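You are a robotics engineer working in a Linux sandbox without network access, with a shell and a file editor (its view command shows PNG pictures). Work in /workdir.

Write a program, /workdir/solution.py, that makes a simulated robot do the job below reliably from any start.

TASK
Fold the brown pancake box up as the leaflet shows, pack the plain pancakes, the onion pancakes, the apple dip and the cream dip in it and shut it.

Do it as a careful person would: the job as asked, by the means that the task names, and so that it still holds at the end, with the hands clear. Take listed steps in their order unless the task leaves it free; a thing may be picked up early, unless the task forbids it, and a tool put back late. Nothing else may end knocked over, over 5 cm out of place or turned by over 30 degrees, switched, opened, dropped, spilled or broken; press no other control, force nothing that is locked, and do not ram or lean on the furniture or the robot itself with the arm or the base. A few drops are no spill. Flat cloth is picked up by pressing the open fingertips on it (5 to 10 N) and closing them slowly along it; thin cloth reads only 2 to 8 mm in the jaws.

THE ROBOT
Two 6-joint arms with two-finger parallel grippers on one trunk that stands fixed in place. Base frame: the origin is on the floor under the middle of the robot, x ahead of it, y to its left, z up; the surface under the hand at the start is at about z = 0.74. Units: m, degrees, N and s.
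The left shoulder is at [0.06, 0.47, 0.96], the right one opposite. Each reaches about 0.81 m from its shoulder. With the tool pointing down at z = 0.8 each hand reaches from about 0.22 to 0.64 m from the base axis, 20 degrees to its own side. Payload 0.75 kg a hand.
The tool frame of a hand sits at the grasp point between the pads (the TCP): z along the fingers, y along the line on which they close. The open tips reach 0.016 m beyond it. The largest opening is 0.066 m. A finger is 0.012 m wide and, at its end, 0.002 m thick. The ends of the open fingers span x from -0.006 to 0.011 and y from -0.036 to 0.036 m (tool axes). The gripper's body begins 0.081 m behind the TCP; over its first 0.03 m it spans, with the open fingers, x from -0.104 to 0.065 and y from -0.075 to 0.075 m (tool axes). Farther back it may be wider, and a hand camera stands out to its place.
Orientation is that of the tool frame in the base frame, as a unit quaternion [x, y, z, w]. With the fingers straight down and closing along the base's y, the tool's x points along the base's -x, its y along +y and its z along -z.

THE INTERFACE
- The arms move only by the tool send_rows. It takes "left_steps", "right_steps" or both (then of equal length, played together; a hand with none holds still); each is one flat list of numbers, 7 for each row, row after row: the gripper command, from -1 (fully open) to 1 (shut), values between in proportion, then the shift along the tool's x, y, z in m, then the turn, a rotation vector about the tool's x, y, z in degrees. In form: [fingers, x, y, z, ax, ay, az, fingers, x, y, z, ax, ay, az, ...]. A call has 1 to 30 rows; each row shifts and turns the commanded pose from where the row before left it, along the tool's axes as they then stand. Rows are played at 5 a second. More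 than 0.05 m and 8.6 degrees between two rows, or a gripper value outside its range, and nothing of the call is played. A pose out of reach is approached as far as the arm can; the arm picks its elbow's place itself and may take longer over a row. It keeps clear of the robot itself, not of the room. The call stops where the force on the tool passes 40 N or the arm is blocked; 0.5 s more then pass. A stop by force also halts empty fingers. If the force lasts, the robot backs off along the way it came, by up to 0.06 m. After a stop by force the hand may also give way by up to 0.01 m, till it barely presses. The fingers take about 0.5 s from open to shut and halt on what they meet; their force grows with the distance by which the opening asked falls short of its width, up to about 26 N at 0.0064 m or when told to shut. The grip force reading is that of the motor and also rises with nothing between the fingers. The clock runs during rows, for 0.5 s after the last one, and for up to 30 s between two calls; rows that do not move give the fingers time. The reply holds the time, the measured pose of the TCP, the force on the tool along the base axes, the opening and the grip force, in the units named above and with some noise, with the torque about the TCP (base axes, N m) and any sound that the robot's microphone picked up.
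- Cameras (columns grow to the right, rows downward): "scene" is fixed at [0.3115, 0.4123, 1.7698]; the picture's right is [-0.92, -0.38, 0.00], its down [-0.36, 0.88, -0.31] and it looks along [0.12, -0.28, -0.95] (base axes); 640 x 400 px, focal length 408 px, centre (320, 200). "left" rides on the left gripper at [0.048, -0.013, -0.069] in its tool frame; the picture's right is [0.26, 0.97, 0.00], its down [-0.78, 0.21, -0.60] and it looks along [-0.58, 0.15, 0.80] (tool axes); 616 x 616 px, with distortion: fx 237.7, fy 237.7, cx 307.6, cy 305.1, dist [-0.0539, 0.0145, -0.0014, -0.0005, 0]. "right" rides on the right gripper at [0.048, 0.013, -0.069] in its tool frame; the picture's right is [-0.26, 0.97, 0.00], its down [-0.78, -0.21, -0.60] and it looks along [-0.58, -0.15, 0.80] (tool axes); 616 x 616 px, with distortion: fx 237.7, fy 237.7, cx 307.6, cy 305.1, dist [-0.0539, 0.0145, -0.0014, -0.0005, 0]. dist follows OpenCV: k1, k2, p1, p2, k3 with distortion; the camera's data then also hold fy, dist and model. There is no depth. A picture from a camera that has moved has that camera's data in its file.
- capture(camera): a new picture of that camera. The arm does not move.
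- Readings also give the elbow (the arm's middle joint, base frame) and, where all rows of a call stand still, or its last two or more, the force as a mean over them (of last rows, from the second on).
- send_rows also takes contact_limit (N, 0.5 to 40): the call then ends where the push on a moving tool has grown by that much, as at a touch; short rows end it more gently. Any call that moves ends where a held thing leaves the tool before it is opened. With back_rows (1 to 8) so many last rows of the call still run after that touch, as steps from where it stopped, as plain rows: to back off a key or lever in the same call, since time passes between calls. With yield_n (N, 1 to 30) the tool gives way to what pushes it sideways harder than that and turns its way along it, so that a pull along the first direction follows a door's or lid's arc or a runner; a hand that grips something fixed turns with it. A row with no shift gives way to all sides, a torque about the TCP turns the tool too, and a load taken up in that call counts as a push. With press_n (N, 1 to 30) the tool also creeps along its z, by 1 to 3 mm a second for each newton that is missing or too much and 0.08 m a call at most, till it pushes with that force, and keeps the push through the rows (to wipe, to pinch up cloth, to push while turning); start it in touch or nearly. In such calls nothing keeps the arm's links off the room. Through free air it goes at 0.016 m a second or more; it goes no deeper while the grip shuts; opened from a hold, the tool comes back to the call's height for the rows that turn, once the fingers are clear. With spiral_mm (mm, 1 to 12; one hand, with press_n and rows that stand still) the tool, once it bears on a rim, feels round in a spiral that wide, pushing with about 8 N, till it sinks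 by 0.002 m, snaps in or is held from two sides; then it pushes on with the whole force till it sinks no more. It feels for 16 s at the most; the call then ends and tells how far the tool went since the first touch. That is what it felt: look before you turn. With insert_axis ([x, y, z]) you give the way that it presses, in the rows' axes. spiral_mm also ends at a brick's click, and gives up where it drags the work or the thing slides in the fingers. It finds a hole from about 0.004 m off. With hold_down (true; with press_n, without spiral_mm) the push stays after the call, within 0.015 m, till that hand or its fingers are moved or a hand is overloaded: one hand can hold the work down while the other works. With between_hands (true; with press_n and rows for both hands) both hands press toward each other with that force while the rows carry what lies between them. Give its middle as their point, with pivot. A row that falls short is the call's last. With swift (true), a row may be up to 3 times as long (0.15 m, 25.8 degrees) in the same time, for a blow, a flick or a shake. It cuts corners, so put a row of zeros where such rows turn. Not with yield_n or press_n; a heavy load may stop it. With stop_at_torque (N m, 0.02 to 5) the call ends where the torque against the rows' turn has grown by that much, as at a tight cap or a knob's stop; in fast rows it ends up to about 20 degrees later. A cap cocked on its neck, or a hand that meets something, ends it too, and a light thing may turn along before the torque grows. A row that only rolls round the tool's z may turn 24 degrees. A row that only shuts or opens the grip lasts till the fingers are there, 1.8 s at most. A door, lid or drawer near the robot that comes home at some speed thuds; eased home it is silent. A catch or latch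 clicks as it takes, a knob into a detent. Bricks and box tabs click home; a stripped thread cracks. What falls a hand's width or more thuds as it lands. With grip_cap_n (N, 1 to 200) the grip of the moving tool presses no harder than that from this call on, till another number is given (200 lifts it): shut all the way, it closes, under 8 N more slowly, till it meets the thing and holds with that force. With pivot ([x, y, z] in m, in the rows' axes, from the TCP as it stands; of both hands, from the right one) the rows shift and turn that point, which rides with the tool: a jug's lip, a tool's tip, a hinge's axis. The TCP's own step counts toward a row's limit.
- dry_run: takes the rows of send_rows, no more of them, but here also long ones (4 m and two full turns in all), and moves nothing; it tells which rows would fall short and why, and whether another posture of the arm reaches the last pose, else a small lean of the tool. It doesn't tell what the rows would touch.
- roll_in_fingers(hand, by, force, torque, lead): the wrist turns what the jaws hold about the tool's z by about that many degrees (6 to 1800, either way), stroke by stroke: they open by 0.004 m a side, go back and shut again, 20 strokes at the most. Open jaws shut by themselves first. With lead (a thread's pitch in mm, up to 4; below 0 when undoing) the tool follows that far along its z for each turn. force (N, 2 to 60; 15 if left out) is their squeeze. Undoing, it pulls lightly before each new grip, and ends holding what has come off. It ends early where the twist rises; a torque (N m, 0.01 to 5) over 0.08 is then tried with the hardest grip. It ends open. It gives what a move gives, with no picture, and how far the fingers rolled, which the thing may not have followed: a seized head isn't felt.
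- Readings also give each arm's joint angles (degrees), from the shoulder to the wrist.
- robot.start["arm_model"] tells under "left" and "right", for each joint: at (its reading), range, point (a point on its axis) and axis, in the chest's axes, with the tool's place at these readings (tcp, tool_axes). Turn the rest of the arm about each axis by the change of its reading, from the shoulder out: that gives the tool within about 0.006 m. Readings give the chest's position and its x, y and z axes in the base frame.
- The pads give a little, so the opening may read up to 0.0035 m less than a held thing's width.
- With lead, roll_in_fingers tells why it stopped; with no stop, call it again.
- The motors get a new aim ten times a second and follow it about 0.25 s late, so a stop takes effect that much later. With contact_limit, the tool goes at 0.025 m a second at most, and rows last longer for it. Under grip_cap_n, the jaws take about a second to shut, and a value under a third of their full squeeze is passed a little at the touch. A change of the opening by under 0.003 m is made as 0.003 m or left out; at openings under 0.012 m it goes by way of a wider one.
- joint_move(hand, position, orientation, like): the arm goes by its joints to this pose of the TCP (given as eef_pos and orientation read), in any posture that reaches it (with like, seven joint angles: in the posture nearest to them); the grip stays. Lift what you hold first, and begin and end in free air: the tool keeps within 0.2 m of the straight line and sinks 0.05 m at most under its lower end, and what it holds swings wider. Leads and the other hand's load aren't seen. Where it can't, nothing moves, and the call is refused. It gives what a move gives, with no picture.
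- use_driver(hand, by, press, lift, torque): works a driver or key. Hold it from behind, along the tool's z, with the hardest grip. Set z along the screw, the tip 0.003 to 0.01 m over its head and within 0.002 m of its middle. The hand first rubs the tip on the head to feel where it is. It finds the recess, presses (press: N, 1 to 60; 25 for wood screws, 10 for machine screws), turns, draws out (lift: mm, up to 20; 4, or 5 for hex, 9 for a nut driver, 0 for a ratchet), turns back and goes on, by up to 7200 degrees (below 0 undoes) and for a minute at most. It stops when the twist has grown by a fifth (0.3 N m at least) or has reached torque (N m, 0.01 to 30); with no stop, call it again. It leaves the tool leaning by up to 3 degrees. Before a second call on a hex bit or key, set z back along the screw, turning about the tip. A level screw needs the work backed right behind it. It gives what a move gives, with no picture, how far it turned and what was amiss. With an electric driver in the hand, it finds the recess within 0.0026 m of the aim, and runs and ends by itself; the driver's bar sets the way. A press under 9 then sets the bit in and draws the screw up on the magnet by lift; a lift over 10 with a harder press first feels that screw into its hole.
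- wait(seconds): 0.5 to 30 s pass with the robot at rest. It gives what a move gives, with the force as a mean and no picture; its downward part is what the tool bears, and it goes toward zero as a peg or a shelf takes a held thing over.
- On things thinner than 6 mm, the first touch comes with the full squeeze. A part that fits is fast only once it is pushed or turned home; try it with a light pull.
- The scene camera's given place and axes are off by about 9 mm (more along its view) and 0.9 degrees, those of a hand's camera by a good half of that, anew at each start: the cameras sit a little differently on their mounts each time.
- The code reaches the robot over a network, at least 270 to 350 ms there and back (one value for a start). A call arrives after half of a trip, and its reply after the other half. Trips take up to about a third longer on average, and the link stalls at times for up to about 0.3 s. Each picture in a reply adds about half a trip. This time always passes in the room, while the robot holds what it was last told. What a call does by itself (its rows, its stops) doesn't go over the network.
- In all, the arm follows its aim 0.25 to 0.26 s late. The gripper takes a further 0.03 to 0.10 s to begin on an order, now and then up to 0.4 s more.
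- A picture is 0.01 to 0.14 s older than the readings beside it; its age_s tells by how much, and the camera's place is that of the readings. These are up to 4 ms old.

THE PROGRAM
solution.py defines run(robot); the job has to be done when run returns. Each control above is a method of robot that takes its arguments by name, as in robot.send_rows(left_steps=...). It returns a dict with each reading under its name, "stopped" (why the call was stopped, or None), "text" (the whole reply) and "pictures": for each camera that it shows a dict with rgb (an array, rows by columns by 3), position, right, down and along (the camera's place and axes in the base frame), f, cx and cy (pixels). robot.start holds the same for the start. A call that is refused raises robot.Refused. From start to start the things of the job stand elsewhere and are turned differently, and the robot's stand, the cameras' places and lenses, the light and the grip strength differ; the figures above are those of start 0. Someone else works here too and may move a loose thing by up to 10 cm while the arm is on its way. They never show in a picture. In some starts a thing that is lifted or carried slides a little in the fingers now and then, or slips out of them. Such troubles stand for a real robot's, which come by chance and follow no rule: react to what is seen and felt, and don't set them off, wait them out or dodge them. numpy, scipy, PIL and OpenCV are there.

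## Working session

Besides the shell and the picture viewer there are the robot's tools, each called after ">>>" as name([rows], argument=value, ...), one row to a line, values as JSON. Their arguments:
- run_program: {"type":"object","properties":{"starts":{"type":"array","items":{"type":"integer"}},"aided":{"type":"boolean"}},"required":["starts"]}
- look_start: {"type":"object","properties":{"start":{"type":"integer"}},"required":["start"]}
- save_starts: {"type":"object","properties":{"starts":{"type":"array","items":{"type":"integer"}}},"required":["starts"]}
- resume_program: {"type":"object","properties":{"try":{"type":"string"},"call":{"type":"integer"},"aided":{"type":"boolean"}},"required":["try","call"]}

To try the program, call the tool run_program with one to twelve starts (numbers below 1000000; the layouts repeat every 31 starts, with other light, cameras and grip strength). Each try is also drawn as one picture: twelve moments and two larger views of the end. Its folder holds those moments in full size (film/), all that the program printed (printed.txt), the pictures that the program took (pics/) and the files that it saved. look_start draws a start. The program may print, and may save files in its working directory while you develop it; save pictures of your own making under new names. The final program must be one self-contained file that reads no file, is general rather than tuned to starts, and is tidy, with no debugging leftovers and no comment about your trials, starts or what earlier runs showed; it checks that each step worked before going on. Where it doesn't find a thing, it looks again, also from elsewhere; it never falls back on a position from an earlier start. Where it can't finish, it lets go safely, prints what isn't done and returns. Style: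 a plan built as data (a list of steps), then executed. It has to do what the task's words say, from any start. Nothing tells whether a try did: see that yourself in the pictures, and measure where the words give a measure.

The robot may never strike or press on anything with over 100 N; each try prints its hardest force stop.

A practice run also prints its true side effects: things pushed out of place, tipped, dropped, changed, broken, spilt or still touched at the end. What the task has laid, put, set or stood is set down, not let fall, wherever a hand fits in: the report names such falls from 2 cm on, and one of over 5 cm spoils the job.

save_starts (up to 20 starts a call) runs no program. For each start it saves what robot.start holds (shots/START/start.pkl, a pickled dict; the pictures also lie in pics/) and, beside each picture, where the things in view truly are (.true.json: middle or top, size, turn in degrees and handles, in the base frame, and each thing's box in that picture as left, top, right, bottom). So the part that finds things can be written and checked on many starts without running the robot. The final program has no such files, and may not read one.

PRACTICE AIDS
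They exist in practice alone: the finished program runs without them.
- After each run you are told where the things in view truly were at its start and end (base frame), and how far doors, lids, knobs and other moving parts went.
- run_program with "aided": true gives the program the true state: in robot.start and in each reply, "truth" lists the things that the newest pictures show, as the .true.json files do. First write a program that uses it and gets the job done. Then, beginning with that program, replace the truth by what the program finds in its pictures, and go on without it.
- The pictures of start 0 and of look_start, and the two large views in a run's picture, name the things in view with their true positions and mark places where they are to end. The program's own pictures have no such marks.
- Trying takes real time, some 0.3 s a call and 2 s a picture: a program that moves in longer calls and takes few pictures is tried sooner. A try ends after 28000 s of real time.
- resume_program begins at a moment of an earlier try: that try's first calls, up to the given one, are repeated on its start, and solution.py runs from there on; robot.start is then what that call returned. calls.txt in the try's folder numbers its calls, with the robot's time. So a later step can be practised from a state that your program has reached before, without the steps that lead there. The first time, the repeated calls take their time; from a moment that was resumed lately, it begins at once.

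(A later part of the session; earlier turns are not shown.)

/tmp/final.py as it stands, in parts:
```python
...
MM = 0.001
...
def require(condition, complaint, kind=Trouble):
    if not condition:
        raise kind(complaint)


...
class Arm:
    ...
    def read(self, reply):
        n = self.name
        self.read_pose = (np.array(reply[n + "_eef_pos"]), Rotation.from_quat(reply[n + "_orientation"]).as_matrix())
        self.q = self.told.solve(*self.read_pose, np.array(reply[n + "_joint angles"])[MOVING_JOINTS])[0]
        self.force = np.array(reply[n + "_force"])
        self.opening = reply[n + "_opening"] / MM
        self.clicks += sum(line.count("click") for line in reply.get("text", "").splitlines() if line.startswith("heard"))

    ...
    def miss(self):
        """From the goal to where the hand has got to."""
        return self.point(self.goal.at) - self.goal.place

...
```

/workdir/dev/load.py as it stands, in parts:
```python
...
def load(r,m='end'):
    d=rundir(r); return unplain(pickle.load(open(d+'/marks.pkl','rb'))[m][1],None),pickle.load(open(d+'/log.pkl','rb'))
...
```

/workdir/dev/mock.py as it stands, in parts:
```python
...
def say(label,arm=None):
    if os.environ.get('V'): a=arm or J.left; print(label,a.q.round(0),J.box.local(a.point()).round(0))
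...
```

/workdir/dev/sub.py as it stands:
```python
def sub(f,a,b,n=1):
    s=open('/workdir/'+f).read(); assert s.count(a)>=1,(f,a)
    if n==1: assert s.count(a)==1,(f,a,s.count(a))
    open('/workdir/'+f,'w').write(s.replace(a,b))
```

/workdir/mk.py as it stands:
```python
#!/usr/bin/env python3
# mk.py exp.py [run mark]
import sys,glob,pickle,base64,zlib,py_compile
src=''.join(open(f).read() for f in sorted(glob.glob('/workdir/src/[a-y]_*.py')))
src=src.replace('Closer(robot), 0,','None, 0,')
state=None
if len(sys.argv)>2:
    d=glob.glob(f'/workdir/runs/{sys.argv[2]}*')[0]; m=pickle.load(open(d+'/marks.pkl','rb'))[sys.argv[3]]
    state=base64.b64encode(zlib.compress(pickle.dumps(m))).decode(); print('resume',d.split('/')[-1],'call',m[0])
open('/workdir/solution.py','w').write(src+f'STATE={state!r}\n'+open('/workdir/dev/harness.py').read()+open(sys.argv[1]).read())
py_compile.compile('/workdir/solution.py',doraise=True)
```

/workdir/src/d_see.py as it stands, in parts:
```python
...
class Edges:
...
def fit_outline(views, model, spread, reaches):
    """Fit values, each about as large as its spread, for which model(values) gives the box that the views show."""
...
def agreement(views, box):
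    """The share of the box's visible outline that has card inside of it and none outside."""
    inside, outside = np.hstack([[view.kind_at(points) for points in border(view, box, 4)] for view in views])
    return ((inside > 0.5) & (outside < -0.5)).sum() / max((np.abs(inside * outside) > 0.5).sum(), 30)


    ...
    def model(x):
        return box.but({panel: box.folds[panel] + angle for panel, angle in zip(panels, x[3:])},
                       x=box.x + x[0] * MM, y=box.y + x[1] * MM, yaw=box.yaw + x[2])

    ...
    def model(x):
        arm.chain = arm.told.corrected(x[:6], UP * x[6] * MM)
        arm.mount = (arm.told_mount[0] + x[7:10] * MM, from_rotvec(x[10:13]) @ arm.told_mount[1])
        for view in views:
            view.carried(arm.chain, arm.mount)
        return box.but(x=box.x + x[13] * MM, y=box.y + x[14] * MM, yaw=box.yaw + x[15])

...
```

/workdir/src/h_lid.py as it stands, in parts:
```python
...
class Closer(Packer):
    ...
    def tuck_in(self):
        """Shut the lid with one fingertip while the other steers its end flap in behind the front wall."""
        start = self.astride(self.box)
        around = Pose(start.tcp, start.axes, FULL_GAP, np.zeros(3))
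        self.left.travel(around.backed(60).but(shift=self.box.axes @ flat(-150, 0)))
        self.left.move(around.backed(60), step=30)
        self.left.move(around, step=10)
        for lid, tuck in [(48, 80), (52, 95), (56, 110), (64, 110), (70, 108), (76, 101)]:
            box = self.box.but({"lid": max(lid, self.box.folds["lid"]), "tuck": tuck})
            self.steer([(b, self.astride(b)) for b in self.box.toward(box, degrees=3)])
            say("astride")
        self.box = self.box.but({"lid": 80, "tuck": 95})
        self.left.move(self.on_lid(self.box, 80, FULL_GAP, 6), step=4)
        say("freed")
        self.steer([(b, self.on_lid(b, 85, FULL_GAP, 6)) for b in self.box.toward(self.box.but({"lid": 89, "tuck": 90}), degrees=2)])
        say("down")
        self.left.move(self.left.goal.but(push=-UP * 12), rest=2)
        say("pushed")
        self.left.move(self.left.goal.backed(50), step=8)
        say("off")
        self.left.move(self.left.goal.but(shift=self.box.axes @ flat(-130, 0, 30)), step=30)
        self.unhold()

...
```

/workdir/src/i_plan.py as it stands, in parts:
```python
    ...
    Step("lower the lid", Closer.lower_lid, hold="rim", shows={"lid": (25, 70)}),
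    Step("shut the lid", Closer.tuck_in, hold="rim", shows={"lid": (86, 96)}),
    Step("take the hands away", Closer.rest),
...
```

```bash
cd /workdir && nproc && ls -la --time-style=full-iso runs/068_start12 | head -20 && head -30 runs/068_start12/calls.txt | cut -c1-200; ls runs/068_start12/pics | wc -l; grep '^==' runs/068_start12/printed.txt | cut -c1-90
```

```text
2
total 114272
drwxr-xr-x  4 agent agent      4096 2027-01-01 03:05:01.814231895 +0000 .
drwxr-xr-x 71 agent agent      4096 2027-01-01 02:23:28.326140760 +0000 ..
-rw-r--r--  1 agent agent     14326 1970-01-01 00:00:00.000000000 +0000 calls.txt
drwxr-xr-x  2 agent agent      4096 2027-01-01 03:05:01.614231888 +0000 film
-rw-r--r--  1 agent agent   1280793 1970-01-01 00:00:00.000000000 +0000 film.png
-rw-r--r--  1 agent agent 115468141 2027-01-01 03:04:25.358230562 +0000 log.pkl
-rw-r--r--  1 agent agent     91485 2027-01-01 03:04:25.370635420 +0000 marks.pkl
drwxr-xr-x  2 agent agent     12288 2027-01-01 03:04:19.452137913 +0000 pics
-rw-r--r--  1 agent agent     40359 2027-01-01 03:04:25.194230556 +0000 printed.txt
-rw-r--r--  1 agent agent     79368 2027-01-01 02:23:28.333518761 +0000 solution.py
1 0.2 s capture
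2 3.3 s joint_move
3 4.8 s send_rows
4 5.1 s capture
5 8.8 s send_rows
6 9.1 s capture
7 16.2 s send_rows
8 17.8 s send_rows
9 18.2 s capture
10 20.9 s send_rows
11 21.2 s capture
12 24.9 s send_rows
13 25.2 s capture
14 29.3 s send_rows
15 29.8 s capture
16 34.2 s send_rows
17 34.6 s capture
18 39.9 s send_rows
19 40.3 s capture
20 52.4 s send_rows
21 55.5 s joint_move
22 57.0 s send_rows
23 57.3 s capture
24 60.2 s send_rows
25 60.6 s capture
26 63.3 s send_rows
27 63.6 s capture
28 68.3 s send_rows
29 68.6 s capture
30 72.1 s send_rows
198
== 0 find the flat box #0 t=0 d(20,14,14) 
== 1 lift the left back ear #34 t=87 d(4,5,-0) 
== 2 raise the back wall #49 t=123 d(5,3,-0) lbe=22
== 3 lift the left inner wall #69 t=174 d(4,7,0) bw~54 fw~1 lbe=7
== 4 lift the front wall #82 t=209 d(3,7,0) bw~54 fw~1 lbe=7 liw=21
== 5 raise the front wall #95 t=248 d(3,8,0) bw~54 fw~19 lbe=7 liw=21
== 6 crease the front wall #107 t=288 d(3,8,0) bw~54 fw~61 lbe=7 liw=21
== 7 crease the back wall #125 t=335 d(3,8,0) bw~54 fw~88 lbe=7 lfe=-16 liw=21 rfe=-16
== 8 swing in the left back ear #140 t=376 d(3,8,0) bw~87 fw~88 lfe=-16 liw=21 rbe=-18 rfe
== 9 swing in the left front ear #147 t=405 d(3,8,0) bw~80 fw~88 lbe=85 lfe=-16 liw=21 rfe
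== 10 square the left back ear #158 t=437 d(4,8,0) bw~80 fw~82 lfe=89 liw=21 rbe=-18 rfe=-
== 11 square the left front ear #165 t=458 d(4,8,0) bw~80 fw~82 lbe=85 lfe=89 liw=21 rbe=-
== 12 stand the long walls upright for the left end #171 t=470 d(4,8,0) bw~80 fw~82 lbe=85
== 13 raise the left outer wall #189 t=513 d(3,8,0) bw~87 fw~87 lfe=89 liw=21 rbe=-18 rfe=
== 14 roll the left inner wall down #199 t=545 d(4,10,0) bw~85 fw~86 lbe=85 lfe=89 liw=32 
== 15 press the left tabs home #215 t=581 d(3,11,0) bw~85 fw~86 lbe=90 lfe=90 liw=100 low=
== 16 turn the box round #223 t=597 d(3,11,0) bw~88 fw~88 lfe=90 liw=89 low=90 lwt=91 rbe=
== 17 lift the right inner wall #246 t=656 d(3,5,-0) bw=88 fw=88 rbe=-18 rfe=-16
== 18 swing in the right back ear #262 t=700 d(2,6,1) bw=88 fw=88 lbe=90 lfe=90 liw=86 low
== 19 swing in the right front ear #269 t=728 d(2,6,1) bw~89 fw=88 lbe=90 lfe=90 liw=86 lo
== 20 square the right back ear #280 t=760 d(3,7,1) bw=90 fw=89 lbe=90 lfe=90 liw=86 low=9
== 21 square the right front ear #286 t=775 d(3,7,1) bw~89 fw=89 lbe=90 lfe=90 liw=86 low=
== 22 stand the long walls upright for the right end #292 t=787 d(3,7,1) bw~89 fw=89 lbe=9
== 23 raise the right outer wall #292 t=787 d(3,7,1) bw~89 fw=89 lbe=90 lfe=90 liw=85 low=
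== 24 roll the right inner wall down #302 t=816 d(3,7,1) bw~89 fw~89 lbe=90 lfe=90 liw=85 
== 25 press the right tabs home #318 t=853 d(4,7,-0) bw~89 fw~89 lbe=90 lfe=90 liw=85 low=
== 26 turn the box back #325 t=868 d(4,8,-0) bw=90 fw=89 lbe=90 lfe=90 liw=85 low=90 lwt=9
== 27 pack the plain pancakes #348 t=925 d(5,6,-0) bw=90 fw=89 lbe=90 lfe=90 liw=85 low=90
== 28 pack the onion pancakes #383 t=1008 d(5,7,-0) bw=90 fw=89 lbe=90 lfe=90 liw=85 low=9
== 29 pack the apple dip #417 t=1096 d(5,6,-0) bw=90 fw=89 lbe=90 lfe=90 liw=85 low=90 lwt
== 30 pack the cream dip #451 t=1184 d(5,6,-0) bw=90 fw=89 lbe=90 lfe=90 liw=85 low=90 lwt
== 31 bend the lid's end flap #485 t=1270 d(5,6,-0) bw=90 fw=89 lbe=90 lfe=90 liw=85 low=9
== 32 bend the lid's left wing #503 t=1320 d(6,2,-0) bw=90 fw=90 rbe=90 rfe=90 riw=86 row=
== 33 bend the lid's right wing #519 t=1367 d(6,2,-1) bw=89 fw=90 rbe=90 rfe=90 riw=86 row
== 34 lower the lid #544 t=1440 d(6,2,-0) bw~89 fw~89 lbe=90 lfe=90 liw=85 llw=87 low=90 l
== 35 shut the lid #559 t=1489 d(5,9,0) bw~91 fw=90 llw=87 lwt=94 l=35 rbe=90 rfe=90 riw=8
== 35' shut the lid #592 t=1565 d(6,5,0) bw~91 fw~91 lbe=90 lfe=90 liw=85 llw=88 low=90 lw
== 35'' shut the lid #628 t=1649 d(5,5,-0) bw~91 fw=91 lbe=90 lfe=90 liw=86 llw=88 low=90 
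== 36'' take the hands away #652 t=1708 d(5,8,0) bw=91 fw=89 lbe=90 lfe=90 liw=86 llw=89 l
== end  #654 t=1714 d(5,8,0) bw~91 fw=89 lbe=90 lfe=90 liw=86 llw=89 low=90 lwt=94 l=91 tf
```

```bash
cd /workdir && cat src/d_see.py src/d_tubs.py
```

```text
# ---------------------------------------------------------------- seeing

def camera_pose(picture):
    axes = orthonormal(np.column_stack([picture["right"], picture["down"], picture["along"]]))
    return np.array(picture["position"], float), axes


class View:
    """A picture with its camera; q holds the joint angles of the arm that carries it."""

    def __init__(self, picture, q=None):
        self.q = q
        self.place, self.axes = camera_pose(picture)
        self.focal = np.array([picture["f"], picture.get("fy", picture["f"])])
        self.centre = np.array([picture["cx"], picture["cy"]])
        self.lens = np.array(picture.get("dist", np.zeros(5)), float)
        self.rgb = cv2.GaussianBlur(picture["rgb"].astype(np.float32), (0, 0), 0.7)
        self.light = self.rgb.mean(2)
        self.redness = (self.rgb[..., 0] - self.rgb[..., 1]) / (3 * self.light + 10)

    def carried(self, chain, mount):
        p, R = chain.pose(self.q)
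        self.place, self.axes = p + R @ mount[0], R @ mount[1]
        return self

    @cached_property
    def kinds(self):
        """1 where the picture shows brown card, -1 where it shows the green table or the red tray, else 0."""
        pixels = self.project(np.stack(np.meshgrid(sweep(0.26, 0.6, 0.01), sweep(-0.25, 0.65, 0.01), TABLE), -1))
        red, light = self.sample(self.redness, pixels, 0), self.sample(self.light, pixels, 0)
        dark = 0.4 * np.percentile(light[light > 0], 80)
        red = self.redness - np.percentile(red[light > 1.5 * dark], 10)
        return (self.light > dark) * np.select([red < 0.06, red < 0.23, red > 0.3], [-1.0, 1.0, -1.0])

    def kind_at(self, points):
        return self.sample(self.kinds, self.project(points), 0)

    def above(self, box):
        """This camera, turned to a box and with a lens wide enough to show all of it."""
        other = copy.copy(self)
        other.axes, other.focal = frame(box.at(0, 60) - self.place, self.axes[:, 1]), self.focal / 2.5
        return other

    def project(self, points):
        local = (np.asarray(points) - self.place) @ self.axes
        x, y = np.moveaxis(local[..., :2] / np.maximum(local[..., 2:], 1e-3), -1, 0)
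        k1, k2, p1, p2, k3 = self.lens
        r2 = np.minimum(x * x + y * y, 4.0)
        radial = 1 + r2 * (k1 + r2 * (k2 + r2 * k3))
        u, v = x * radial + 2 * p1 * x * y + p2 * (r2 + 2 * x * x), y * radial + p1 * (r2 + 2 * y * y) + 2 * p2 * x * y
        return np.clip(np.stack([u, v], -1) * self.focal + self.centre, -1e5, 1e5)

    def sample(self, image, pixels, outside=np.nan):
        return map_coordinates(image, [pixels[..., 1], pixels[..., 0]], order=1, cval=outside)


def edge_samples(name, spacing=5.0):
    """Points along a panel's outline, with the outward normal at each (flat coordinates, mm)."""
    corners = np.array(PANELS[name][3], float)
    following = np.roll(corners, -1, 0)
    sense = np.sign((corners[:, 0] * following[:, 1] - corners[:, 1] * following[:, 0]).sum())
    points, normals = [], []
    for a, b in zip(corners, following):
        n = int(np.linalg.norm(b - a) / spacing)
        for k in range(n):
            points.append([*(a + (b - a) * (k + 0.5) / n), CARD / 2])
            normals.append([*(sense * unit(b - a)[::-1] * [1, -1]), 0])
    return np.array(points), np.array(normals)


SAMPLES = {name: edge_samples(name) for name in PANELS}


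def silhouette(view, box):
    """The box's outline as it should show: panel names, flat points (m), pixels and outward directions."""
    covered = np.zeros(view.light.shape, np.uint8)
    found = []
    for name, (points, normals) in SAMPLES.items():
        R, t = box.placing(name)
        world = points * MM @ R.T + t
        ahead = (world - view.place) @ view.axes[:, 2] > 0.02
        if not ahead.any():
            continue
        points, normals, world = points[ahead], normals[ahead], world[ahead]
        pixels = view.project(world)
        cv2.fillPoly(covered, [np.round(pixels).astype(np.int32)], 1)
        along = view.project(world + np.cross(UP, normals) * MM @ R.T) - pixels
        out = along[:, ::-1] * [1, -1] / (np.linalg.norm(along, axis=1, keepdims=True) + 1e-9)
        out *= np.sign(((view.project(world + normals * MM @ R.T) - pixels) * out).sum(1))[:, None]
        face = np.sign(((view.project(world + R[:, 2] * MM) - pixels) * out).sum(1))
        flat = (points + np.outer(face, UP) * CARD / 2) * MM
        found.append((np.full(len(flat), name), flat, view.project(flat @ R.T + t), out))
    names, flat, pixels, out = (np.concatenate(part) for part in zip(*found))
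    free = np.all([view.sample(covered, pixels + out * d, 1) == 0 for d in (2.5, 6)], 0)
    return names[free], flat[free], pixels[free], out[free]


class Edges:
    """Where brown card gives way to the green table, near the outline that a box should have."""

    def __init__(self, view, box, reach):
        names, flat, pixels, out = silhouette(view, box)
        offsets = np.arange(-reach - 4, reach + 4.1, 0.5)
        lines = pixels[:, None] + out[:, None] * offsets[:, None]
        red, light = view.sample(view.redness, lines), view.sample(view.light, lines, 0)
        inner, outer = (red[:, :-16] + red[:, 3:-13]) / 2, (red[:, 13:-3] + red[:, 16:]) / 2
        before, after, middle = red[:, 8:-8], red[:, 9:-7], (inner + outer) / 2
        lit = np.minimum(light[:, :-16], light[:, 16:]) > 45
        step = lit & (inner - outer > 0.06) & (inner - outer < 0.19) & (before > middle) & (after <= middle)
        distance = np.where(step, offsets[8:-8] + 0.5 * (before - middle) / np.where(step, before - after, 1), np.inf)
        nearest = distance[np.arange(len(distance)), np.abs(distance).argmin(1)] if len(distance) else np.zeros(0)
        hit = np.isfinite(nearest)
        self.view, self.expected = view, names
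        self.names, self.flat, self.out = names[hit], flat[hit], out[hit]
        self.pixels = pixels[hit] + self.out * nearest[hit, None]
        self.groups = {name: self.names == name for name in set(self.names)}

    def misfit(self, box):
        world = np.zeros_like(self.flat)
        for name, group in self.groups.items():
            R, t = box.placing(name)
            world[group] = self.flat[group] @ R.T + t
        return ((self.view.project(world) - self.pixels) * self.out).sum(1)


def fit_outline(views, model, spread, reaches):
    """Fit values, each about as large as its spread, for which model(values) gives the box that the views show."""
    spread = np.array(spread, float)
    x = np.zeros(len(spread))
    for reach in reaches:
        box = model(x * spread)
        edges = [Edges(view, box, reach) for view in views]
        width = max(reach / 6, 0.7)

        def residuals(x):
            box = model(x * spread)
            r = np.concatenate([e.misfit(box) for e in edges]) / width
            return np.r_[0.5 * np.sign(r) * np.sqrt(np.log1p(r * r)), x]

        result = least_squares(residuals, x, method="lm", max_nfev=12 * (len(x) + 1), xtol=1e-3, ftol=1e-4)
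        x = result.x
    box = model(x * spread)
    good = np.concatenate([e.names[np.abs(e.misfit(box)) < 1.5] for e in edges])
    doubt = np.sqrt(np.diag(np.linalg.inv(result.jac.T @ result.jac))) * spread
    return x * spread, doubt, good


def border(view, box, width):
    """Places that lie so many mm inside and outside of the box's outline, as a camera sees it."""
    names, flat, _, out = silhouette(view, box)
    for name in set(names):
        R, t = box.placing(name)
        flat[names == name] = flat[names == name] @ R.T + t
    across = out @ view.axes[:, :2].T * width * MM
    return flat - across, flat + across


def agreement(views, box):
    """The share of the box's visible outline that has card inside of it and none outside."""
    inside, outside = np.hstack([[view.kind_at(points) for points in border(view, box, 4)] for view in views])
    return ((inside > 0.5) & (outside < -0.5)).sum() / max((np.abs(inside * outside) > 0.5).sum(), 30)


def likeliest_fold(views, box, panel):
    """The fold of a panel that suits the pictures best; where they tell little, the one that it is taken to have."""
    def score(fold):
        total = -0.1 * abs(fold - box.folds[panel])
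        for view in views:
            inside, outside = map(view.kind_at, border(view, box.but({panel: fold}), 4))
            total += ((inside > 0.5) & (outside < -0.5)).sum() - (inside < -0.5).sum()
        return total

    return max([box.folds[panel], *range(0, 106, 3)], key=score)


def search(view, box, reach, swing):
    """The place, within reach mm and swing degrees of a box's, at which its outline suits a picture best."""
    for step, degrees in [(16, 6), (5, 2)]:
        inside, outside = (points[::3] - box.at(0, 0) for points in border(view.above(box), box, step * 0.6))
        offsets = sweep(-reach, reach, step) * MM
        places = box.at(0, 0) + np.stack(np.meshgrid(offsets, offsets, 0), -1).reshape(-1, 1, 3)
        best = (-np.inf, box)
        for angle in sweep(-swing, swing, degrees):
            within, without = (view.kind_at(places + points @ turn(UP, angle).T) for points in (inside, outside))
            score = (within - without).mean(1)
            if score.max() > best[0]:
                x, y, _ = places[score.argmax(), 0]
                best = (score.max(), box.but(x=x, y=y, yaw=box.yaw + angle))
        box, reach, swing = best[1], 20, 8
    return box, best[0] / 2


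def fit_box(views, box, panels):
    """The box, moved and with these panels turned to suit the pictures, and at how many points it does."""
    def model(x):
        return box.but({panel: box.folds[panel] + angle for panel, angle in zip(panels, x[3:])},
                       x=box.x + x[0] * MM, y=box.y + x[1] * MM, yaw=box.yaw + x[2])

    x, doubt, good = fit_outline(views, model, [8, 8, 4] + [8] * len(panels), (30, 20, 12, 6, 3))
    print("  fit", x[:3].round(1), doubt[:3].round(1), len(good), "agree %.2f" % agreement(views, model(x)), *[f"{p} {model(x).folds[p]:.0f}+-{d:.0f}" for p, d in zip(panels, doubt[3:])])  # dev
    return model(x), len(good)


def calibrate(arm, views, box):
    """Fit the arm's joint offsets, its height and its camera's mount, and the flat blank's place, to pictures."""
    def model(x):
        arm.chain = arm.told.corrected(x[:6], UP * x[6] * MM)
        arm.mount = (arm.told_mount[0] + x[7:10] * MM, from_rotvec(x[10:13]) @ arm.told_mount[1])
        for view in views:
            view.carried(arm.chain, arm.mount)
        return box.but(x=box.x + x[13] * MM, y=box.y + x[14] * MM, yaw=box.yaw + x[15])

    spread = [0.7, 0.7, 0.7, 3, 3, 3, 4, 4, 4, 4, 0.5, 0.5, 0.5, 20, 20, 4]
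    x, doubt, good = fit_outline(views, model, spread, (40, 30, 20, 12, 6, 3, 3))
    print('calib', x, len(good))  # dev
    return model(x), len(good)




TUB_RADIUS, LABEL_RADIUS, TUB_HEIGHT = 27.8, 20.3, 26.5
RAYS = np.array([heading(azimuth)[:2] for azimuth in range(0, 360, 10)])
# How much bluer than its white label each thing's edge is, as a logarithm.
TINTS = {"plain pancakes": 0.03, "onion pancakes": -0.37, "apple dip": -0.9, "cream dip": 0.85}


def level_picture(view, middle, half):
    """The logarithm of the colours on a level square round a point, a cell for each mm."""
    offsets = np.arange(-half, half + 1) * MM
    grid = middle + np.dstack([*np.meshgrid(offsets, offsets, indexing="ij"), np.zeros((len(offsets),) * 2)])
    pixels = view.project(grid).astype(np.float32)
    return np.log(cv2.remap(view.rgb, pixels[..., 0], pixels[..., 1], cv2.INTER_LINEAR) + 8)


def on_rings(picture, cell, radii):
    """A picture's colours on circles round a cell."""
    cells = (cell + RAYS[:, None] * np.asarray(radii)[:, None]).astype(np.float32)
    return cv2.remap(picture, cells[..., 1], cells[..., 0], cv2.INTER_LINEAR).reshape(-1, 3)


def roundness(picture, radius):
    """For each cell, how plainly an edge runs round it at this distance, from 0 to 1."""
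    rows, columns = np.gradient(cv2.GaussianBlur(picture, (0, 0), 1.0), axis=(0, 1))
    score = 0
    for ray in RAYS:
        across = np.linalg.norm(rows * ray[0] + columns * ray[1], axis=2)
        along = np.linalg.norm(rows * ray[1] - columns * ray[0], axis=2)
        edge = np.maximum(across - along, 0) / (across + 0.05)
        score += cv2.warpAffine(edge, np.c_[np.eye(2), -radius * ray[::-1]], edge.shape)
    return score / len(RAYS)


def find_tubs(view, near, half):
    """The foot of each tub that stands within half mm of a point and as high as it, by name."""
    picture = level_picture(view, near + UP * TUB_HEIGHT * MM, half + 32)
    rim = roundness(picture, TUB_RADIUS)
    score = rim + 0.5 * roundness(picture, LABEL_RADIUS)
    peaks = np.argwhere((score == cv2.dilate(score, np.ones((41, 41), np.uint8))) & (score > 0.5) & (rim > 0.38))
    found = {}
    for cell in sorted(peaks, key=lambda cell: score[tuple(cell)]):
        label = np.percentile(on_rings(picture, cell, [9, 12, 15]), 70, axis=0)
        red, _, blue = np.median(on_rings(picture, cell, [24]), 0) - label
        if label.mean() > 4.5 and abs(label[0] - label[1]) < 0.35:
            name = min(TINTS, key=lambda name: abs(TINTS[name] - blue + red))
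            found[name] = near + np.r_[cell - half - 32, 0] * MM
    return found
```

```bash
cd /workdir && cat src/f_fold.py src/g_pack.py
```

```text
# ---------------------------------------------------------------- folding

BENCH = Box(0.423, 0.295, -81)  # where the first end of the box is folded
TURNED = Box(0.405, 0.188, 95, mirror=-1)  # and where the second
SPRUNG_SIDE = {"left outer": 50, "left rim": 42, "left inner": 33}  # an end wall that is creased but not yet locked
PAD = np.array([2.5, 0.0, 6.0]) * MM

# Ways to hold the box down: place, hand's angles, gap, which edge of the fingertips bears, and force.
HOLDS = {"flap": ((210, -24, CARD), (165, 53, 90), 60, (5, 0), 16),
         "wall": ((86, -16, 63), (178, 35, 90), 60, (5, 0), 24),
         "rim": ((100, -15, 66), (178, 10, -90), 60, (-5, 0), 24)}


def sprung(angle):
    """Where a crease comes to rest after it has been bent so far."""
    return 0.572 * max(angle - 12.6, 0)


def flat(x, y, z=0.0):
    return np.array([x, y, z]) * MM


def prying(box, panel, edge, slope, azimuth, dip, gap, depth=13):
    """The lower finger under a panel: its pad at the panel's edge, or its tip on the face once that is steeper."""
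    inset = depth * (slope > dip)
    spot = np.array(edge) - np.multiply(PANELS[panel][1], inset)
    return Pose(box.on(panel, *spot, 0), box.pointing(azimuth, dip), gap, fingertip(-1, gap) - flat(0, 0, depth - inset))


class Folder(Finder):
    def steer(self, way, **options):
        """Lead the working hand through pairs of the box's state and the hand's pose."""
        self.worker.move(*[pose for _, pose in way], **options)
        self.box = way[-1][0]

    def lead(self, panel, grasp, *states, lift=0):
        """Take the box through these states by a panel that the left hand holds."""
        way = [(self.box, None)]
        for state in states:
            way += [(box, box.carry(panel, grasp).but(shift=UP * lift * MM)) for box in way[-1][0].toward(state)]
        self.steer(way[1:])
        require(self.left.opening > 0.8, f"the {panel} slipped from the fingers")

    def approach(self, pose, run_up, ahead=0):
        """Bring the left hand to a pose from above the walls, the last part along its fingers."""
        above = pose.backed(run_up).aloft()
        self.worker.travel(above.but(shift=self.box.axes @ flat(0, -ahead)))
        self.worker.move(above, pose.backed(run_up), pose, step=14)

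    def retreat(self, run_up):
        back = self.worker.goal.backed(run_up)
        self.worker.move(back, back.aloft(), step=16)

    def pinch_up(self, panel, edge, azimuth, side, gap, force, angle=52):
        """Raise a flat flap between one fingertip at its edge and one pressed down at its crease."""
        arm, inward, shove = self.left, heading(azimuth), 3
        level = np.degrees((CARD - 0.3) / gap)

        def grasp(depth, height, tilt, push=0):
            axes = turn(np.cross(inward, UP), tilt) @ frame(-UP, inward * side)
            return Pose(flat(*edge, height) + inward * depth * MM, axes, gap, fingertip(-side, gap), -UP * push)

        def pose(*values):
            return self.box.carry("floor", grasp(*values))

        require(self.locate([arm.look_from(pose(-8, 50, 8))]), "the box has been moved")
        arm.move(pose(-8, 3, 8), step=10)
        arm.move(pose(-6, 0, 8), pose(shove, 0, 8), pose(shove, 0, level), pose(shove, 0, level, 1.7 * force),
                 step=2.5, rest=1)
        arm.grip(0, rows=5, cap=force)
        self.box = self.box.shifted(*inward[:2] * shove)
        say("pinched")
        shut = grasp(0, 0, level, 1.7 * force).but(gap=0)
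        self.lead(panel, shut, self.box.but({panel: angle}))
        say("raised")
        require(arm.opening > gap - 15, f"the {panel} slipped from the fingers")
        self.lead(panel, shut, self.box.but({panel: sprung(angle) + 4}))
        self.box = self.box.but({panel: sprung(angle)})
        say("eased")
        arm.play([(arm.goal.but(gap=FULL_GAP, push=-UP * 5), arm.q_goal)] * 3, grip_cap_n=200)
        arm.move(arm.goal.backed(20).but(shift=UP * 0.005), arm.goal.backed(20).but(shift=UP * 0.06), step=12)
        say("off")

    def raise_back_wall(self):
        """Take the box by its raised back ear, draw it to the bench and stand the back wall up with it."""
        arm, ear = self.left, "left back ear"
        slant = np.clip(self.box.yaw + 125, 0, 40)

        def grasp(slant, gap=0):
            return Pose(flat(-136, 106, CARD / 2), pointing(-slant, 0), gap, PAD)

        self.box = self.box.but({ear: 42})
        around = self.box.carry(ear, grasp(slant, 44))
        run_up = -unit(around.axes[:, 2] * [1, 1, 0]) * 0.05
        arm.travel(around.but(shift=run_up + UP * 0.06))
        arm.move(around.but(shift=run_up + UP * 0.004), around, step=10)
        say("around")
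        arm.grip(0, rows=4)
        say("gripped")
        require(arm.opening > 0.8, f"the {ear} was missed")
        far = max(self.box.outline(name)[:, 0].max() for name in PANELS)
        turned = self.box.but({ear: 42}, y=BENCH.y, yaw=BENCH.yaw)
        turned.x = min(0.40, turned.x + far - turned.outline("tuck")[:, 0].max())
        self.lead(ear, grasp(slant), turned, lift=2)
        if slant < 40:
            arm.grip(12)
            arm.move(turned.carry(ear, grasp(40, 12)))
            arm.grip(0)
        say("turned")
        for wall, angle in [(10, 40), (25, 27), (45, 7), (62, 0)]:
            self.lead(ear, grasp(40), turned.but({"back wall": wall, ear: angle}), lift=4)
            say(f"{wall} {angle}")
        self.lead(ear, grasp(40), self.box.but(x=BENCH.x), lift=4)
        self.hold("flap")
        self.lead(ear, grasp(40), *[self.box.but({"back wall": w, ear: e}) for w, e in [(110, 0), (132, -7), (110, 0), (70, 4)]], lift=2)
        say("eased")
        self.box = self.box.but({"back wall": 56, ear: 5})
        arm.grip(30)
        back = arm.goal.backed(60)
        arm.move(back, back.but(shift=self.box.axes @ flat(0, -100)).aloft())
        say("released")

    def hold(self, where):
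        """Press the right end of the box down with the other hand."""
        arm = self.worker.partner
        place, angles, gap, inset, force = HOLDS[where]
        pose = Pose(self.box.at(*place), self.box.pointing(*angles), gap, TIP - flat(*inset))
        arm.travel(pose.backed(70).but(shift=UP * 0.03))
        self.holder, self.held = arm, where
        arm.move(pose.but(shift=UP * 0.008))
        arm.move(pose, pose.but(push=-UP * force), step=2.5, rest=1)
        say("hold", arm)

    def unhold(self):
        arm, pose = self.holder, self.holder.goal.but(push=(0, 0, 0))
        self.holder = self.held = None
        arm.move(pose, pose.but(shift=UP * 0.02), step=7)
        arm.move(pose.backed(70).but(shift=UP * 0.03))
        if arm is self.right:
            arm.travel(REST["right"])

    def stroke(self, panel, pose_at, *folds, step=4):
        """Push a panel through these folds; pose_at gives the hand's pose for each state of the box."""
        boxes = [self.box.but({panel: fold}) for a, b in zip(folds, folds[1:]) for fold in sweep(a, b, step)]
        self.steer([(box, pose_at(box)) for box in boxes])

    def behind_wall(self, wall):
        """Where the fingertip has to be to push a long wall inward, for each state of the box."""
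        def front(box):
            fold = box.folds[wall]
            return prying(box, wall, (55, -WALL_EDGE), fold, 90, ramp(fold, [30, 60, 90, 130], [76, 80, 85, 72]), 44,
                          ramp(fold, [120, 140], [13, 9]))

        def back(box):
            fold = box.folds[wall]
            axes = box.pointing(ramp(fold, [45, 70, 95, 122], [4, -12, -12, -25]), ramp(fold, [95, 122, 134], [25, 55, 68]))
            spot = ramp(fold, [120, 134], [-135, -78]), ramp(fold, [120, 134], [212, 123])
            return Pose(box.on(wall, *spot, ramp(fold, [95, 122], [-9, -3])), axes, 0)

        return {"front wall": front, "back wall": back}[wall]

    def push_wall(self, wall, end, beyond=0):
        """Push a long wall over to an angle, or so many mm beyond where its ears bear on the floor. Let it come back gently."""
        pose_at, start = self.behind_wall(wall), np.clip(self.box.folds[wall] - 10, 14, 70)
        if wall == "front wall":
            self.approach(pose_at(self.box.but({wall: start})).but(shift=self.box.axes @ flat(0, -8)), 0)
        else:
            self.approach(pose_at(self.box.but({wall: start})), 90)
        say("behind")
        self.stroke(wall, pose_at, start, end, step=3)
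        if beyond:
            say("over")
            push = -UP - 0.22 * self.box.axes[:, 1] * PANELS[wall][1][1]
            first, *harder = [pose_at(self.box.but({wall: fold})).but(push=push * ramp(fold, [144, 152], [19, 24]))
                              for fold in sweep(144, 166, 1.5)]
            self.left.press([first])
            bearing = self.left.point()
            self.left.press(harder, lambda: np.linalg.norm(self.left.point() - bearing) > beyond * MM)
        say("bent")
        self.stroke(wall, pose_at, end, min(end, 98))
        self.stroke(wall, pose_at, min(end, 98), 76, step=2)
        say("eased")
        self.box = self.box.but({wall: 87})
        self.retreat(30 if wall == "front wall" else 110)
        if wall == "front wall":
            self.left.move(self.left.goal.but(shift=self.box.axes @ flat(-150, 0)), step=30)

    def crease_wall(self, wall):
        """Bend a long wall over, further each time, till it stays upright."""
        near_ear, far_ear = (f"{side} {wall.split()[0]} ear" for side in SIDES)
        for beyond in (7.5, 5, 5):
            self.push_wall(wall, 142, beyond)
            self.box = self.box.but({near_ear: -22})
            self.inspect(wall, near_ear)
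            self.box = self.box.but({far_ear: self.box.folds[near_ear]})
            if self.box.folds[wall] > 87:
                return

    def stand_walls(self):
        """Push the long walls upright again where they lean out, or their ears would stand too high."""
        ends = {"front wall": 94, "back wall": 90}
        for _ in range(3):
            leaning = [wall for wall in ends if self.box.folds[wall] < 86.5]
            for wall in leaning:
                self.push_wall(wall, ends[wall])
                ends[wall] += 3
            if leaning:
                self.inspect(*ends)

    def swing_ear(self, end, most=160):
        ear, s = f"left {end} ear", {"front": -1, "back": 1}[end]

        def pose_at(box):
            fold = box.folds[ear]
            if end == "front":
                axes = box.pointing(ramp(fold, [-45, 0, 110, 130, 160], [-12, -5, 0, -7, -22]),
                                    ramp(fold, [0, 150], [62, 56]), ramp(fold, [-30, 80], [80, 0]))
            else:
                axes = box.pointing(ramp(fold, [-45, -10, 0, 130, 160], [2, -10, -10, 10, 20]),
                                    ramp(fold, [-30, 0, 90], [50, 43, 52]), lean=ramp(fold, [0, 90], [0, 20]))
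            y, straight = s * ramp(fold, [-45, -10], [104, 85]), box.but({ear: max(fold, 0)})
            outward = box.on(ear, -EAR_EDGE, y) - straight.on(ear, -EAR_EDGE, y)
            return Pose(straight.on(ear, -149, y, -ramp(fold, [0, 50], [12, 4])) + outward, axes, 0)

        start = min(self.box.folds[ear], 0) - 14
        self.approach(pose_at(self.box.but({ear: start})), 70, 80 * (end == 'back'))
        say("behind")
        self.stroke(ear, pose_at, start, most, step=5)
        self.left.grip(0)
        say("swung")
        self.stroke(ear, pose_at, most, 75, step=4)
        say("eased")
        self.box = self.box.but({ear: 91})
        self.retreat(70)

    def square_ear(self, end):
        """Nip an ear for a moment where it has to stand."""
        y, lean = {"front": (-20, 4), "back": (19, 14)}[end]
        pose = Pose(self.box.at(-100.5, y, 30), self.box.pointing(0, 90, 0, lean), 56)
        self.left.travel(pose.backed(60))
        self.left.move(pose, step=12, rest=1)
        self.left.grip(0, rows=4)
        say("nipped")
        nipped = self.left.opening
        self.left.grip(24)
        self.left.move(self.left.goal.backed(60), step=12)
        self.left.move(self.left.goal.but(shift=self.box.axes @ flat(-60, -30, 20)))
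        require(nipped > 0.8, f"the {end} ear does not stand in its place")

    def fork(self, x, z, dip, gap=0):
        """The fingers one over the other across the left end of the box, with the upper one's tip at x, z."""
        mirror = self.box.mirror
        return Pose(self.box.at(x, -20, z), self.box.pointing(0, dip, 90 + 90 * mirror, 10), gap, fingertip(-mirror, gap))

    def raise_side(self):
        """Raise the outer wall, lay the inner wall over it and press the crease between them."""
        arm, fork = self.left, self.fork
        self.approach(fork(-245, 10, 42), 30)
        arm.move(fork(-224, 13, 42), step=6)
        arc = [(angle, ramp(angle, [6, 15, 30], [121, 114, 106])) for angle in sweep(6, 94, 4)]
        arm.move(*[fork(-SIDE_CREASE - r * cos(a), CARD / 2 + r * sin(a), ramp(a, [50, 94], [42, 34])) for a, r in arc])
        say("raised")
        arm.move(fork(-83, 100, 28), fork(-69, 93, 20), fork(-64, 83, 16), fork(-63, 77, 16), step=3, rest=1)
        say("over")
        arm.press([fork(*pose).but(push=self.box.axes @ [0.35, 0, -1] * force)
                   for *pose, force in [(-61, 74, 16, 14), (-60, 72, 16, 20), (-58, 67, 23, 20), (-56, 61.5, 30, 20)]])
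        say("ironed")
        arm.move(fork(-59, 76, 16), fork(-75, 90, 16), fork(-120, 100, 20), step=5)
        say("off")
        self.box = self.box.but(SPRUNG_SIDE)

    def straddle(self, x, z, dip):
        """The fork opened so far that its lower finger lies on the outer wall."""
        gap = (x + 105.3) / sin(dip) if dip < 90 else (x + 105.3) * sin(dip) + (z - 65) * cos(dip)
        return self.fork(x, z, dip, min(gap, FULL_GAP))

    def roll_side(self):
        """Roll the inner wall down into the box with one finger while the other holds the outer wall up."""
        arm, fork = self.left, self.fork
        arm.clicks = 0
        arm.move(fork(-150, 115, 28, FULL_GAP), step=10)
        arm.move(fork(-112, 95, 30, FULL_GAP), fork(-87, 96, 35, FULL_GAP), fork(-66, 88, 45, 63), step=6)
        arm.move(*[self.straddle(*p) for p in [(-57, 75, 58), (-53, 60, 74), (-57, 43, 90), (-66, 29, 101)]], step=4)
        say("rolled")
        arm.move(self.straddle(-77, 19, 108), step=4)
        say("low")
        arm.move(self.straddle(-95, 25, 108), step=3)
        say("closed")
        arm.grip(0)
        say("squeezed")
        arm.grip(0, cap=2)
        arm.move(fork(-106.5, 24, 100), fork(-100, 22, 90), fork(-100, 17, 90), step=2, rest=2)
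        say("seated")
        arm.grip(40)
        self.retreat(60)
        say("off")

    def press_side(self):
        """Press the wall's rim down so that the tabs click into the floor."""
        arm = self.left
        pose = Pose(self.box.at(-98, -15, 64), self.box.pointing(0, 90, -90), 44)
        arm.travel(pose.backed(50))
        arm.move(pose.backed(6), step=10)
        arm.move(pose, step=2)
        arm.press([pose.but(push=-UP * force) for force in sweep(19, 34, 3)], lambda: arm.clicks > 1 and arm.force[2] > 27)
        arm.move(pose, pose.backed(50), step=10)
        arm.move(pose.backed(60).but(shift=self.box.axes @ flat(-120, -40)))
        require(arm.clicks, "the tabs did not click")
        self.box = self.box.but({"front wall": 89.6, "back wall": 89.6, "left front ear": 90, "left back ear": 90,
                                 "left outer": 90, "left rim": 90, "left inner": 90})

    def carry_box(self, x, y, angle):
        """Take the box by its left wall and put it down elsewhere, turned clockwise by an angle."""
        arm = self.left
        grasp = Pose(flat(-100, -20, 36), pointing(0, 90, 90 + 90 * self.box.mirror, 10), 0)
        around = self.box.carry("floor", grasp.but(gap=34))
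        arm.travel(around.backed(60))
        arm.move(around, step=12)
        arm.grip(0)
        say("gripped")
        require(arm.opening > 4, "the end wall was missed")
        arm.move(arm.goal.but(shift=UP * 0.006))
        self.lead("floor", grasp, self.box.but(x=x, y=y, yaw=self.box.yaw - angle), lift=6)
        say("carried")
        arm.move(self.box.carry("floor", grasp), step=3, rest=1)
        arm.grip(30)
        arm.move(arm.goal.backed(60), step=12)
        say("down")

    def move_box(self, onto):
        """Put the box in a place, unless it stands there. Turned round, its other end is called the left one."""
        angle = (self.box.yaw - onto.yaw + 90) % 360 - 90
        astray = abs(angle) > 4 or np.hypot(self.box.x - onto.x, self.box.y - onto.y) > 12 * MM
        if astray:
            self.carry_box(onto.x, onto.y, angle)
        if self.box.mirror != onto.mirror:
            self.box = self.box.mirrored()
        if astray:
            self.left.move(self.left.goal.but(shift=self.box.axes @ flat(-80, -75, 60)))
            self.inspect(*[ear for ear in ("left back ear", "left front ear") if self.box.folds[ear] < 45])


# ---------------------------------------------------------------- packing

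COUNTER = Box(0.425, 0.205, -86)  # where the box is filled and shut
HANDOVER = np.array([0.287, 0.12, TABLE])  # where the right hand leaves a tub for the left one
PLACES = {"plain pancakes": (-35, 35), "onion pancakes": (35, 35), "apple dip": (-35, -29), "cream dip": (35, -29)}
TRAY_LOOKS = [(0.42, -0.14), (0.31, -0.14), (0.52, -0.17), (0.40, -0.28), (0.36, -0.02)]
TRAY_FLOOR, CARRY_HEIGHT = 4, 78  # mm
SOFT_GRIP = 4  # N


def tub_grasp(foot, axes, gap=FULL_GAP):
    return Pose(foot + UP * 0.018, axes, gap, PAD)


def spot(view, name, near):
    found = find_tubs(view, near, 120)
    require(name in found, f"the {name} is no longer there")
    print("spot", name, found[name], round(np.linalg.norm(found[name] - near) / MM))  # dev
    return found[name]


class Packer(Folder):
    def look_for(self, name):
        """Look over the tray and round it, and then into the box, until a tub shows."""
        for x, y in TRAY_LOOKS:
            if name not in self.tubs:
                view = self.right.look_from(Pose([x, y, 0.96], pointing(10, 85, -90), FULL_GAP))
                self.tubs.update(find_tubs(view, np.array([x, y, TABLE + TRAY_FLOOR * MM]), 200))
                print("tubs", self.tubs)  # dev
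        if name not in self.tubs:
            for view in self.overviews():
                self.tubs.update(find_tubs(view, self.box.at(0, 0, CARD), 200))
        require(name in self.tubs, f"the {name} is not to be found")
        return self.tubs.pop(name)

    def pick(self, arm, name, foot, axes_at):
        """Come down on a tub, looking twice on the way, and take it softly by its sides."""
        first = spot(arm.look_from(tub_grasp(foot, axes_at(foot)).backed(90)), name, foot)
        grasp = tub_grasp(first, axes_at(first))
        arm.move(grasp.backed(90), grasp.backed(40), step=14, rest=2)
        foot = spot(arm.look(), name, first)
        require(np.linalg.norm(foot - first) < 12 * MM, f"the {name} has been moved")
        arm.move(tub_grasp(foot, axes_at(foot)), step=6, rest=1)
        say("around", arm)
        arm.grip(0, rows=5, cap=SOFT_GRIP)
        say("gripped", arm)
        require(arm.opening > 40, f"the {name} was missed")
        self.carried = (arm, name, foot, axes_at(foot))

    def put(self, arm, name, foot, axes, height=CARRY_HEIGHT, *via):
        """Carry a tub at this height and set it down."""
        grasp = tub_grasp(foot, axes, 0)
        up, above = arm.goal.aloft(height + 18), grasp.aloft(height + 18)
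        for poses, step in [([up], 10), ([up.but(place=above.place + shift) for shift in via] + [above], 18),
                            ([grasp.but(shift=UP * 0.024)], 9)]:
            arm.move(*poses, step=step, rest=1, laden=True)
            say("carry", arm)
            require(arm.opening > 40, f"the {name} slipped from the fingers")
        arm.move(grasp.but(shift=UP * 0.008), grasp.but(shift=-UP * 0.001), step=3, rest=1, laden=True)
        say("down", arm)
        arm.grip(61.5)
        self.carried = None
        arm.move(arm.goal.backed(90), step=12, rest=1)
        say("off", arm)

    def fetch(self, name, foot):
        """The right hand takes a tub and leaves it before the box."""
        arm = self.right
        dip = ramp(np.linalg.norm(foot[:2] - arm.chain.points[0, :2]), [0.50, 0.62, 0.70], [76, 70, 55])

        def axes_at(foot):
            x, y = foot[:2] - arm.chain.points[0, :2]
            from_box = ramp(foot[0], [0.36, 0.44], [0, 1]) * ramp(foot[1], [-0.08, 0], [0, 25])
            return pointing(np.degrees(np.arctan2(y, x)) - from_box, dip, -90)

        self.pick(arm, name, foot, axes_at)
        self.put(arm, name, HANDOVER, axes_at(HANDOVER), 42, flat(0, -120))

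    def stow(self, name, foot):
        """The left hand sets a tub into its place in the box."""
        self.inspect()
        arm, place = self.left, self.box.at(*PLACES[name], CARD)
        aside = Pose(self.box.at(-120, -70, 150), self.box.pointing(0, 90, 0), FULL_GAP)

        def axes_at(foot):
            x, y, _ = self.box.local(foot)
            inside = abs(x) < SIDE_CREASE and abs(y) < WALL_CREASE
            return self.box.pointing(0, 90, 0, 25 * (y > 0)) if inside else turn(UP, 80) @ axes_at(place)

        arm.travel(aside)
        self.pick(arm, name, foot, axes_at)
        self.put(arm, name, place, axes_at(place))
        found = find_tubs(arm.look(), self.box.at(0, 0, CARD), 100)
        print("in box", {n: self.box.local(p)[:2] for n, p in found.items()})  # dev
        arm.travel(aside)
        require(name in found and np.linalg.norm(found[name] - place) < 15 * MM, f"the {name} is not in its place in the box")

    def pack(self, name):
        self.move_box(COUNTER)
        foot = self.look_for(name)
        if foot[1] < HANDOVER[1] - 40 * MM:
            self.fetch(name, foot)
            foot = HANDOVER
        self.right.travel(REST["right"])
        self.stow(name, foot)
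```

```bash
cd /workdir && cat > dev/budget.py <<'E'
import pickle,sys,glob,numpy as np
d=glob.glob(f'/workdir/runs/{sys.argv[1]}*')[0]
log=pickle.load(open(d+'/log.pkl','rb'))
t=[float(l.split()[1]) for l in open(d+'/calls.txt')]
prev=0; tot=dict(rows=0,over=0,cap=0,jm=0,extra=0); n=dict(send_rows=0,capture=0,joint_move=0); ex=[]; pics=0
for i,((name,kw,r),tt) in enumerate(zip(log[1:],t)):
    dt=tt-prev; prev=tt; n[name]=n.get(name,0)+1; pics+=len(r.get('pictures',{}))
    if name=='send_rows':
        k=len(kw.get('left_steps') or kw.get('right_steps'))//7
        tot['rows']+=k*.2; tot['over']+=.85; tot['extra']+=dt-k*.2-.85; ex.append((round(dt-k*.2-.85,1),i+1,k,log[i][0]))
    elif name=='capture': tot['cap']+=dt
    else: tot['jm']+=dt
print({k:round(v) for k,v in tot.items()},n,pics)
print('after capture',sum(e[0] for e in ex if e[3]=='capture'),'other',sum(e[0] for e in ex if e[3]!='capture'))
print(sorted(ex,reverse=True)[:30])
print(np.median([e[0] for e in ex]))
E
python3 dev/budget.py 068; ls -l --time-style=full-iso runs/068_start12/pics | awk '{print $7,$9}' | sed -n '2p;20p;40p;60p;80p;100p;120p;140p;160p;180p;198p'
```

```text
{'rows': 1051, 'over': 469, 'cap': 35, 'jm': 11, 'extra': 149} {'send_rows': 552, 'capture': 96, 'joint_move': 6} 96
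after capture 69.4 other 77.2
[(9.5, 20, 9, 'capture'), (6.5, 34, 15, 'capture'), (4.9, 254, 5, 'send_rows'), (4.9, 87, 5, 'send_rows'), (4.9, 74, 5, 'send_rows'), (4.7, 39, 5, 'send_rows'), (2.7, 545, 21, 'send_rows'), (2.5, 520, 8, 'send_rows'), (2.4, 593, 21, 'send_rows'), (2.4, 504, 19, 'send_rows'), (2.2, 629, 21, 'send_rows'), (2.1, 159, 30, 'capture'), (2.0, 281, 14, 'capture'), (2.0, 247, 14, 'capture'), (2.0, 190, 13, 'capture'), (2.0, 141, 13, 'capture'), (1.9, 617, 1, 'capture'), (1.7, 581, 1, 'capture'), (1.7, 126, 14, 'capture'), (1.5, 409, 5, 'send_rows'), (1.5, 96, 27, 'capture'), (1.5, 50, 27, 'send_rows'), (1.4, 653, 15, 'capture'), (1.4, 108, 27, 'capture'), (1.4, 70, 16, 'capture'), (1.3, 560, 26, 'capture'), (1.3, 375, 5, 'send_rows'), (1.3, 356, 5, 'send_rows'), (1.3, 83, 29, 'capture'), (1.2, 351, 7, 'capture')]
0.1
00:00:00.000000000 000_left.json
00:00:00.000000000 019_left.json
00:00:00.000000000 061_left.json
00:00:00.000000000 135_left.json
00:00:00.000000000 273_left.json
00:00:00.000000000 383_left.json
00:00:00.000000000 435_left.json
00:00:00.000000000 488_left.json
00:00:00.000000000 532_left.json
00:00:00.000000000 639_left.json
00:00:00.000000000 715_left.json
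```

```bash
cd /workdir && python3 - <<'E'
exec(open('/workdir/dev/sub.py').read())
sub('src/h_lid.py','[(48, 80), (52, 95), (56, 110), (64, 110), (70, 108), (76, 101)]','[(48, 80), (52, 98), (55, 117), (63, 121), (70, 116), (76, 103)]')
sub('src/h_lid.py','''            say("astride")
''','''            say("astride")
            require(self.left.miss[2] < 9 * MM, "the end flap has come down on the front wall")
''')
sub('src/i_plan.py','shows={"lid": (86, 96)}','shows={"lid": (82, 98)}')
sub('src/d_see.py','''    doubt = np.sqrt(np.diag(np.linalg.inv(result.jac.T @ result.jac))) * spread
    return x * spread, doubt, good''','''    return x * spread, good''')
sub('src/d_see.py','''        result = least_squares(residuals, x, method="lm", max_nfev=12 * (len(x) + 1), xtol=1e-3, ftol=1e-4)
        x = result.x''','''        x = least_squares(residuals, x, method="lm", max_nfev=12 * (len(x) + 1), xtol=1e-3, ftol=1e-4).x''')
sub('src/d_see.py','x, doubt, good = fit_outline(views, model, [8','x, good = fit_outline(views, model, [8')
sub('src/d_see.py','x, doubt, good = fit_outline(views, model, spread','x, good = fit_outline(views, model, spread')
sub('src/d_see.py',''' doubt[:3].round(1), len(good), "agree %.2f" % agreement(views, model(x)), *[f"{p} {model(x).folds[p]:.0f}+-{d:.0f}" for p, d in zip(panels, doubt[3:])])''',''' len(good), "agree %.2f" % agreement(views, model(x)), *[f"{p} {model(x).folds[p]:.0f}" for p in panels])''')
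E
(T=1 LIM=10 timeout 500 python3 dev/mock.py ex/part.py 11 | grep -E '^  !|MOCK|TROUB|Error' | tail -20); cat ex/part.py; ./mk.py ex/full.py
```

```text
  ! 2 r raise_back_wall:114/hold:131  LIMIT 8 [ 50.  61.  56.  35.  36. 122.]
  ! 15 l perform:77/press_side:302 left inner:6(tip@12/13)
  ! 16 r perform:71/unhold:137  LIMIT 8 [ 50.  61.  56.  35.  36. 122.]
  ! 25 l perform:77/press_side:302 left inner:2(tip@7/13) tuck:9(rail@12/13)
  ! 28 r fetch:79/put:58  LIMIT 7 [69. 62. 41. -0. 63. -0.]
  ! 28 r fetch:79/put:61  LIMIT 4 [69. 64. 41. -0. 61. -0.]
  ! 28 r fetch:79/put:63  LIMIT 4 [69. 64. 41. -0. 61. -0.]
  ! 28 r fetch:79/put:65  LIMIT 6 [69. 62. 43. -0. 61. -0.]
  ! 29 r fetch:79/put:61  LIMIT 7 [69. 61. 48. -0. 54. -0.]
  ! 29 r fetch:79/put:63  LIMIT 7 [69. 61. 48. -0. 54. -0.]
  ! 30 r fetch:79/put:58  LIMIT 7 [69. 62. 41. -0. 63. -0.]
  ! 30 r fetch:79/put:61  LIMIT 4 [69. 64. 41. -0. 61. -0.]
  ! 30 r fetch:79/put:63  LIMIT 4 [69. 64. 41. -0. 61. -0.]
  ! 30 r fetch:79/put:65  LIMIT 6 [69. 62. 43. -0. 61. -0.]
  ! 34 r perform:75/hold:131  LIMIT 7 [  45.   61.   71.  114.   52. -136.]
  ! 35 r tuck_in:119/unhold:137  LIMIT 7 [  45.   61.   71.  114.   52. -136.]
def main(j):
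    import os
    for i in range(int(os.environ.get('N',len(PLAN)))):
        mark(f'{i}',PLAN[i].what)
        if os.environ.get('RETRY') and i>0: j.let_go(); j.inspect(*PLAN[i].shows)
        perform(j,PLAN[i])
```

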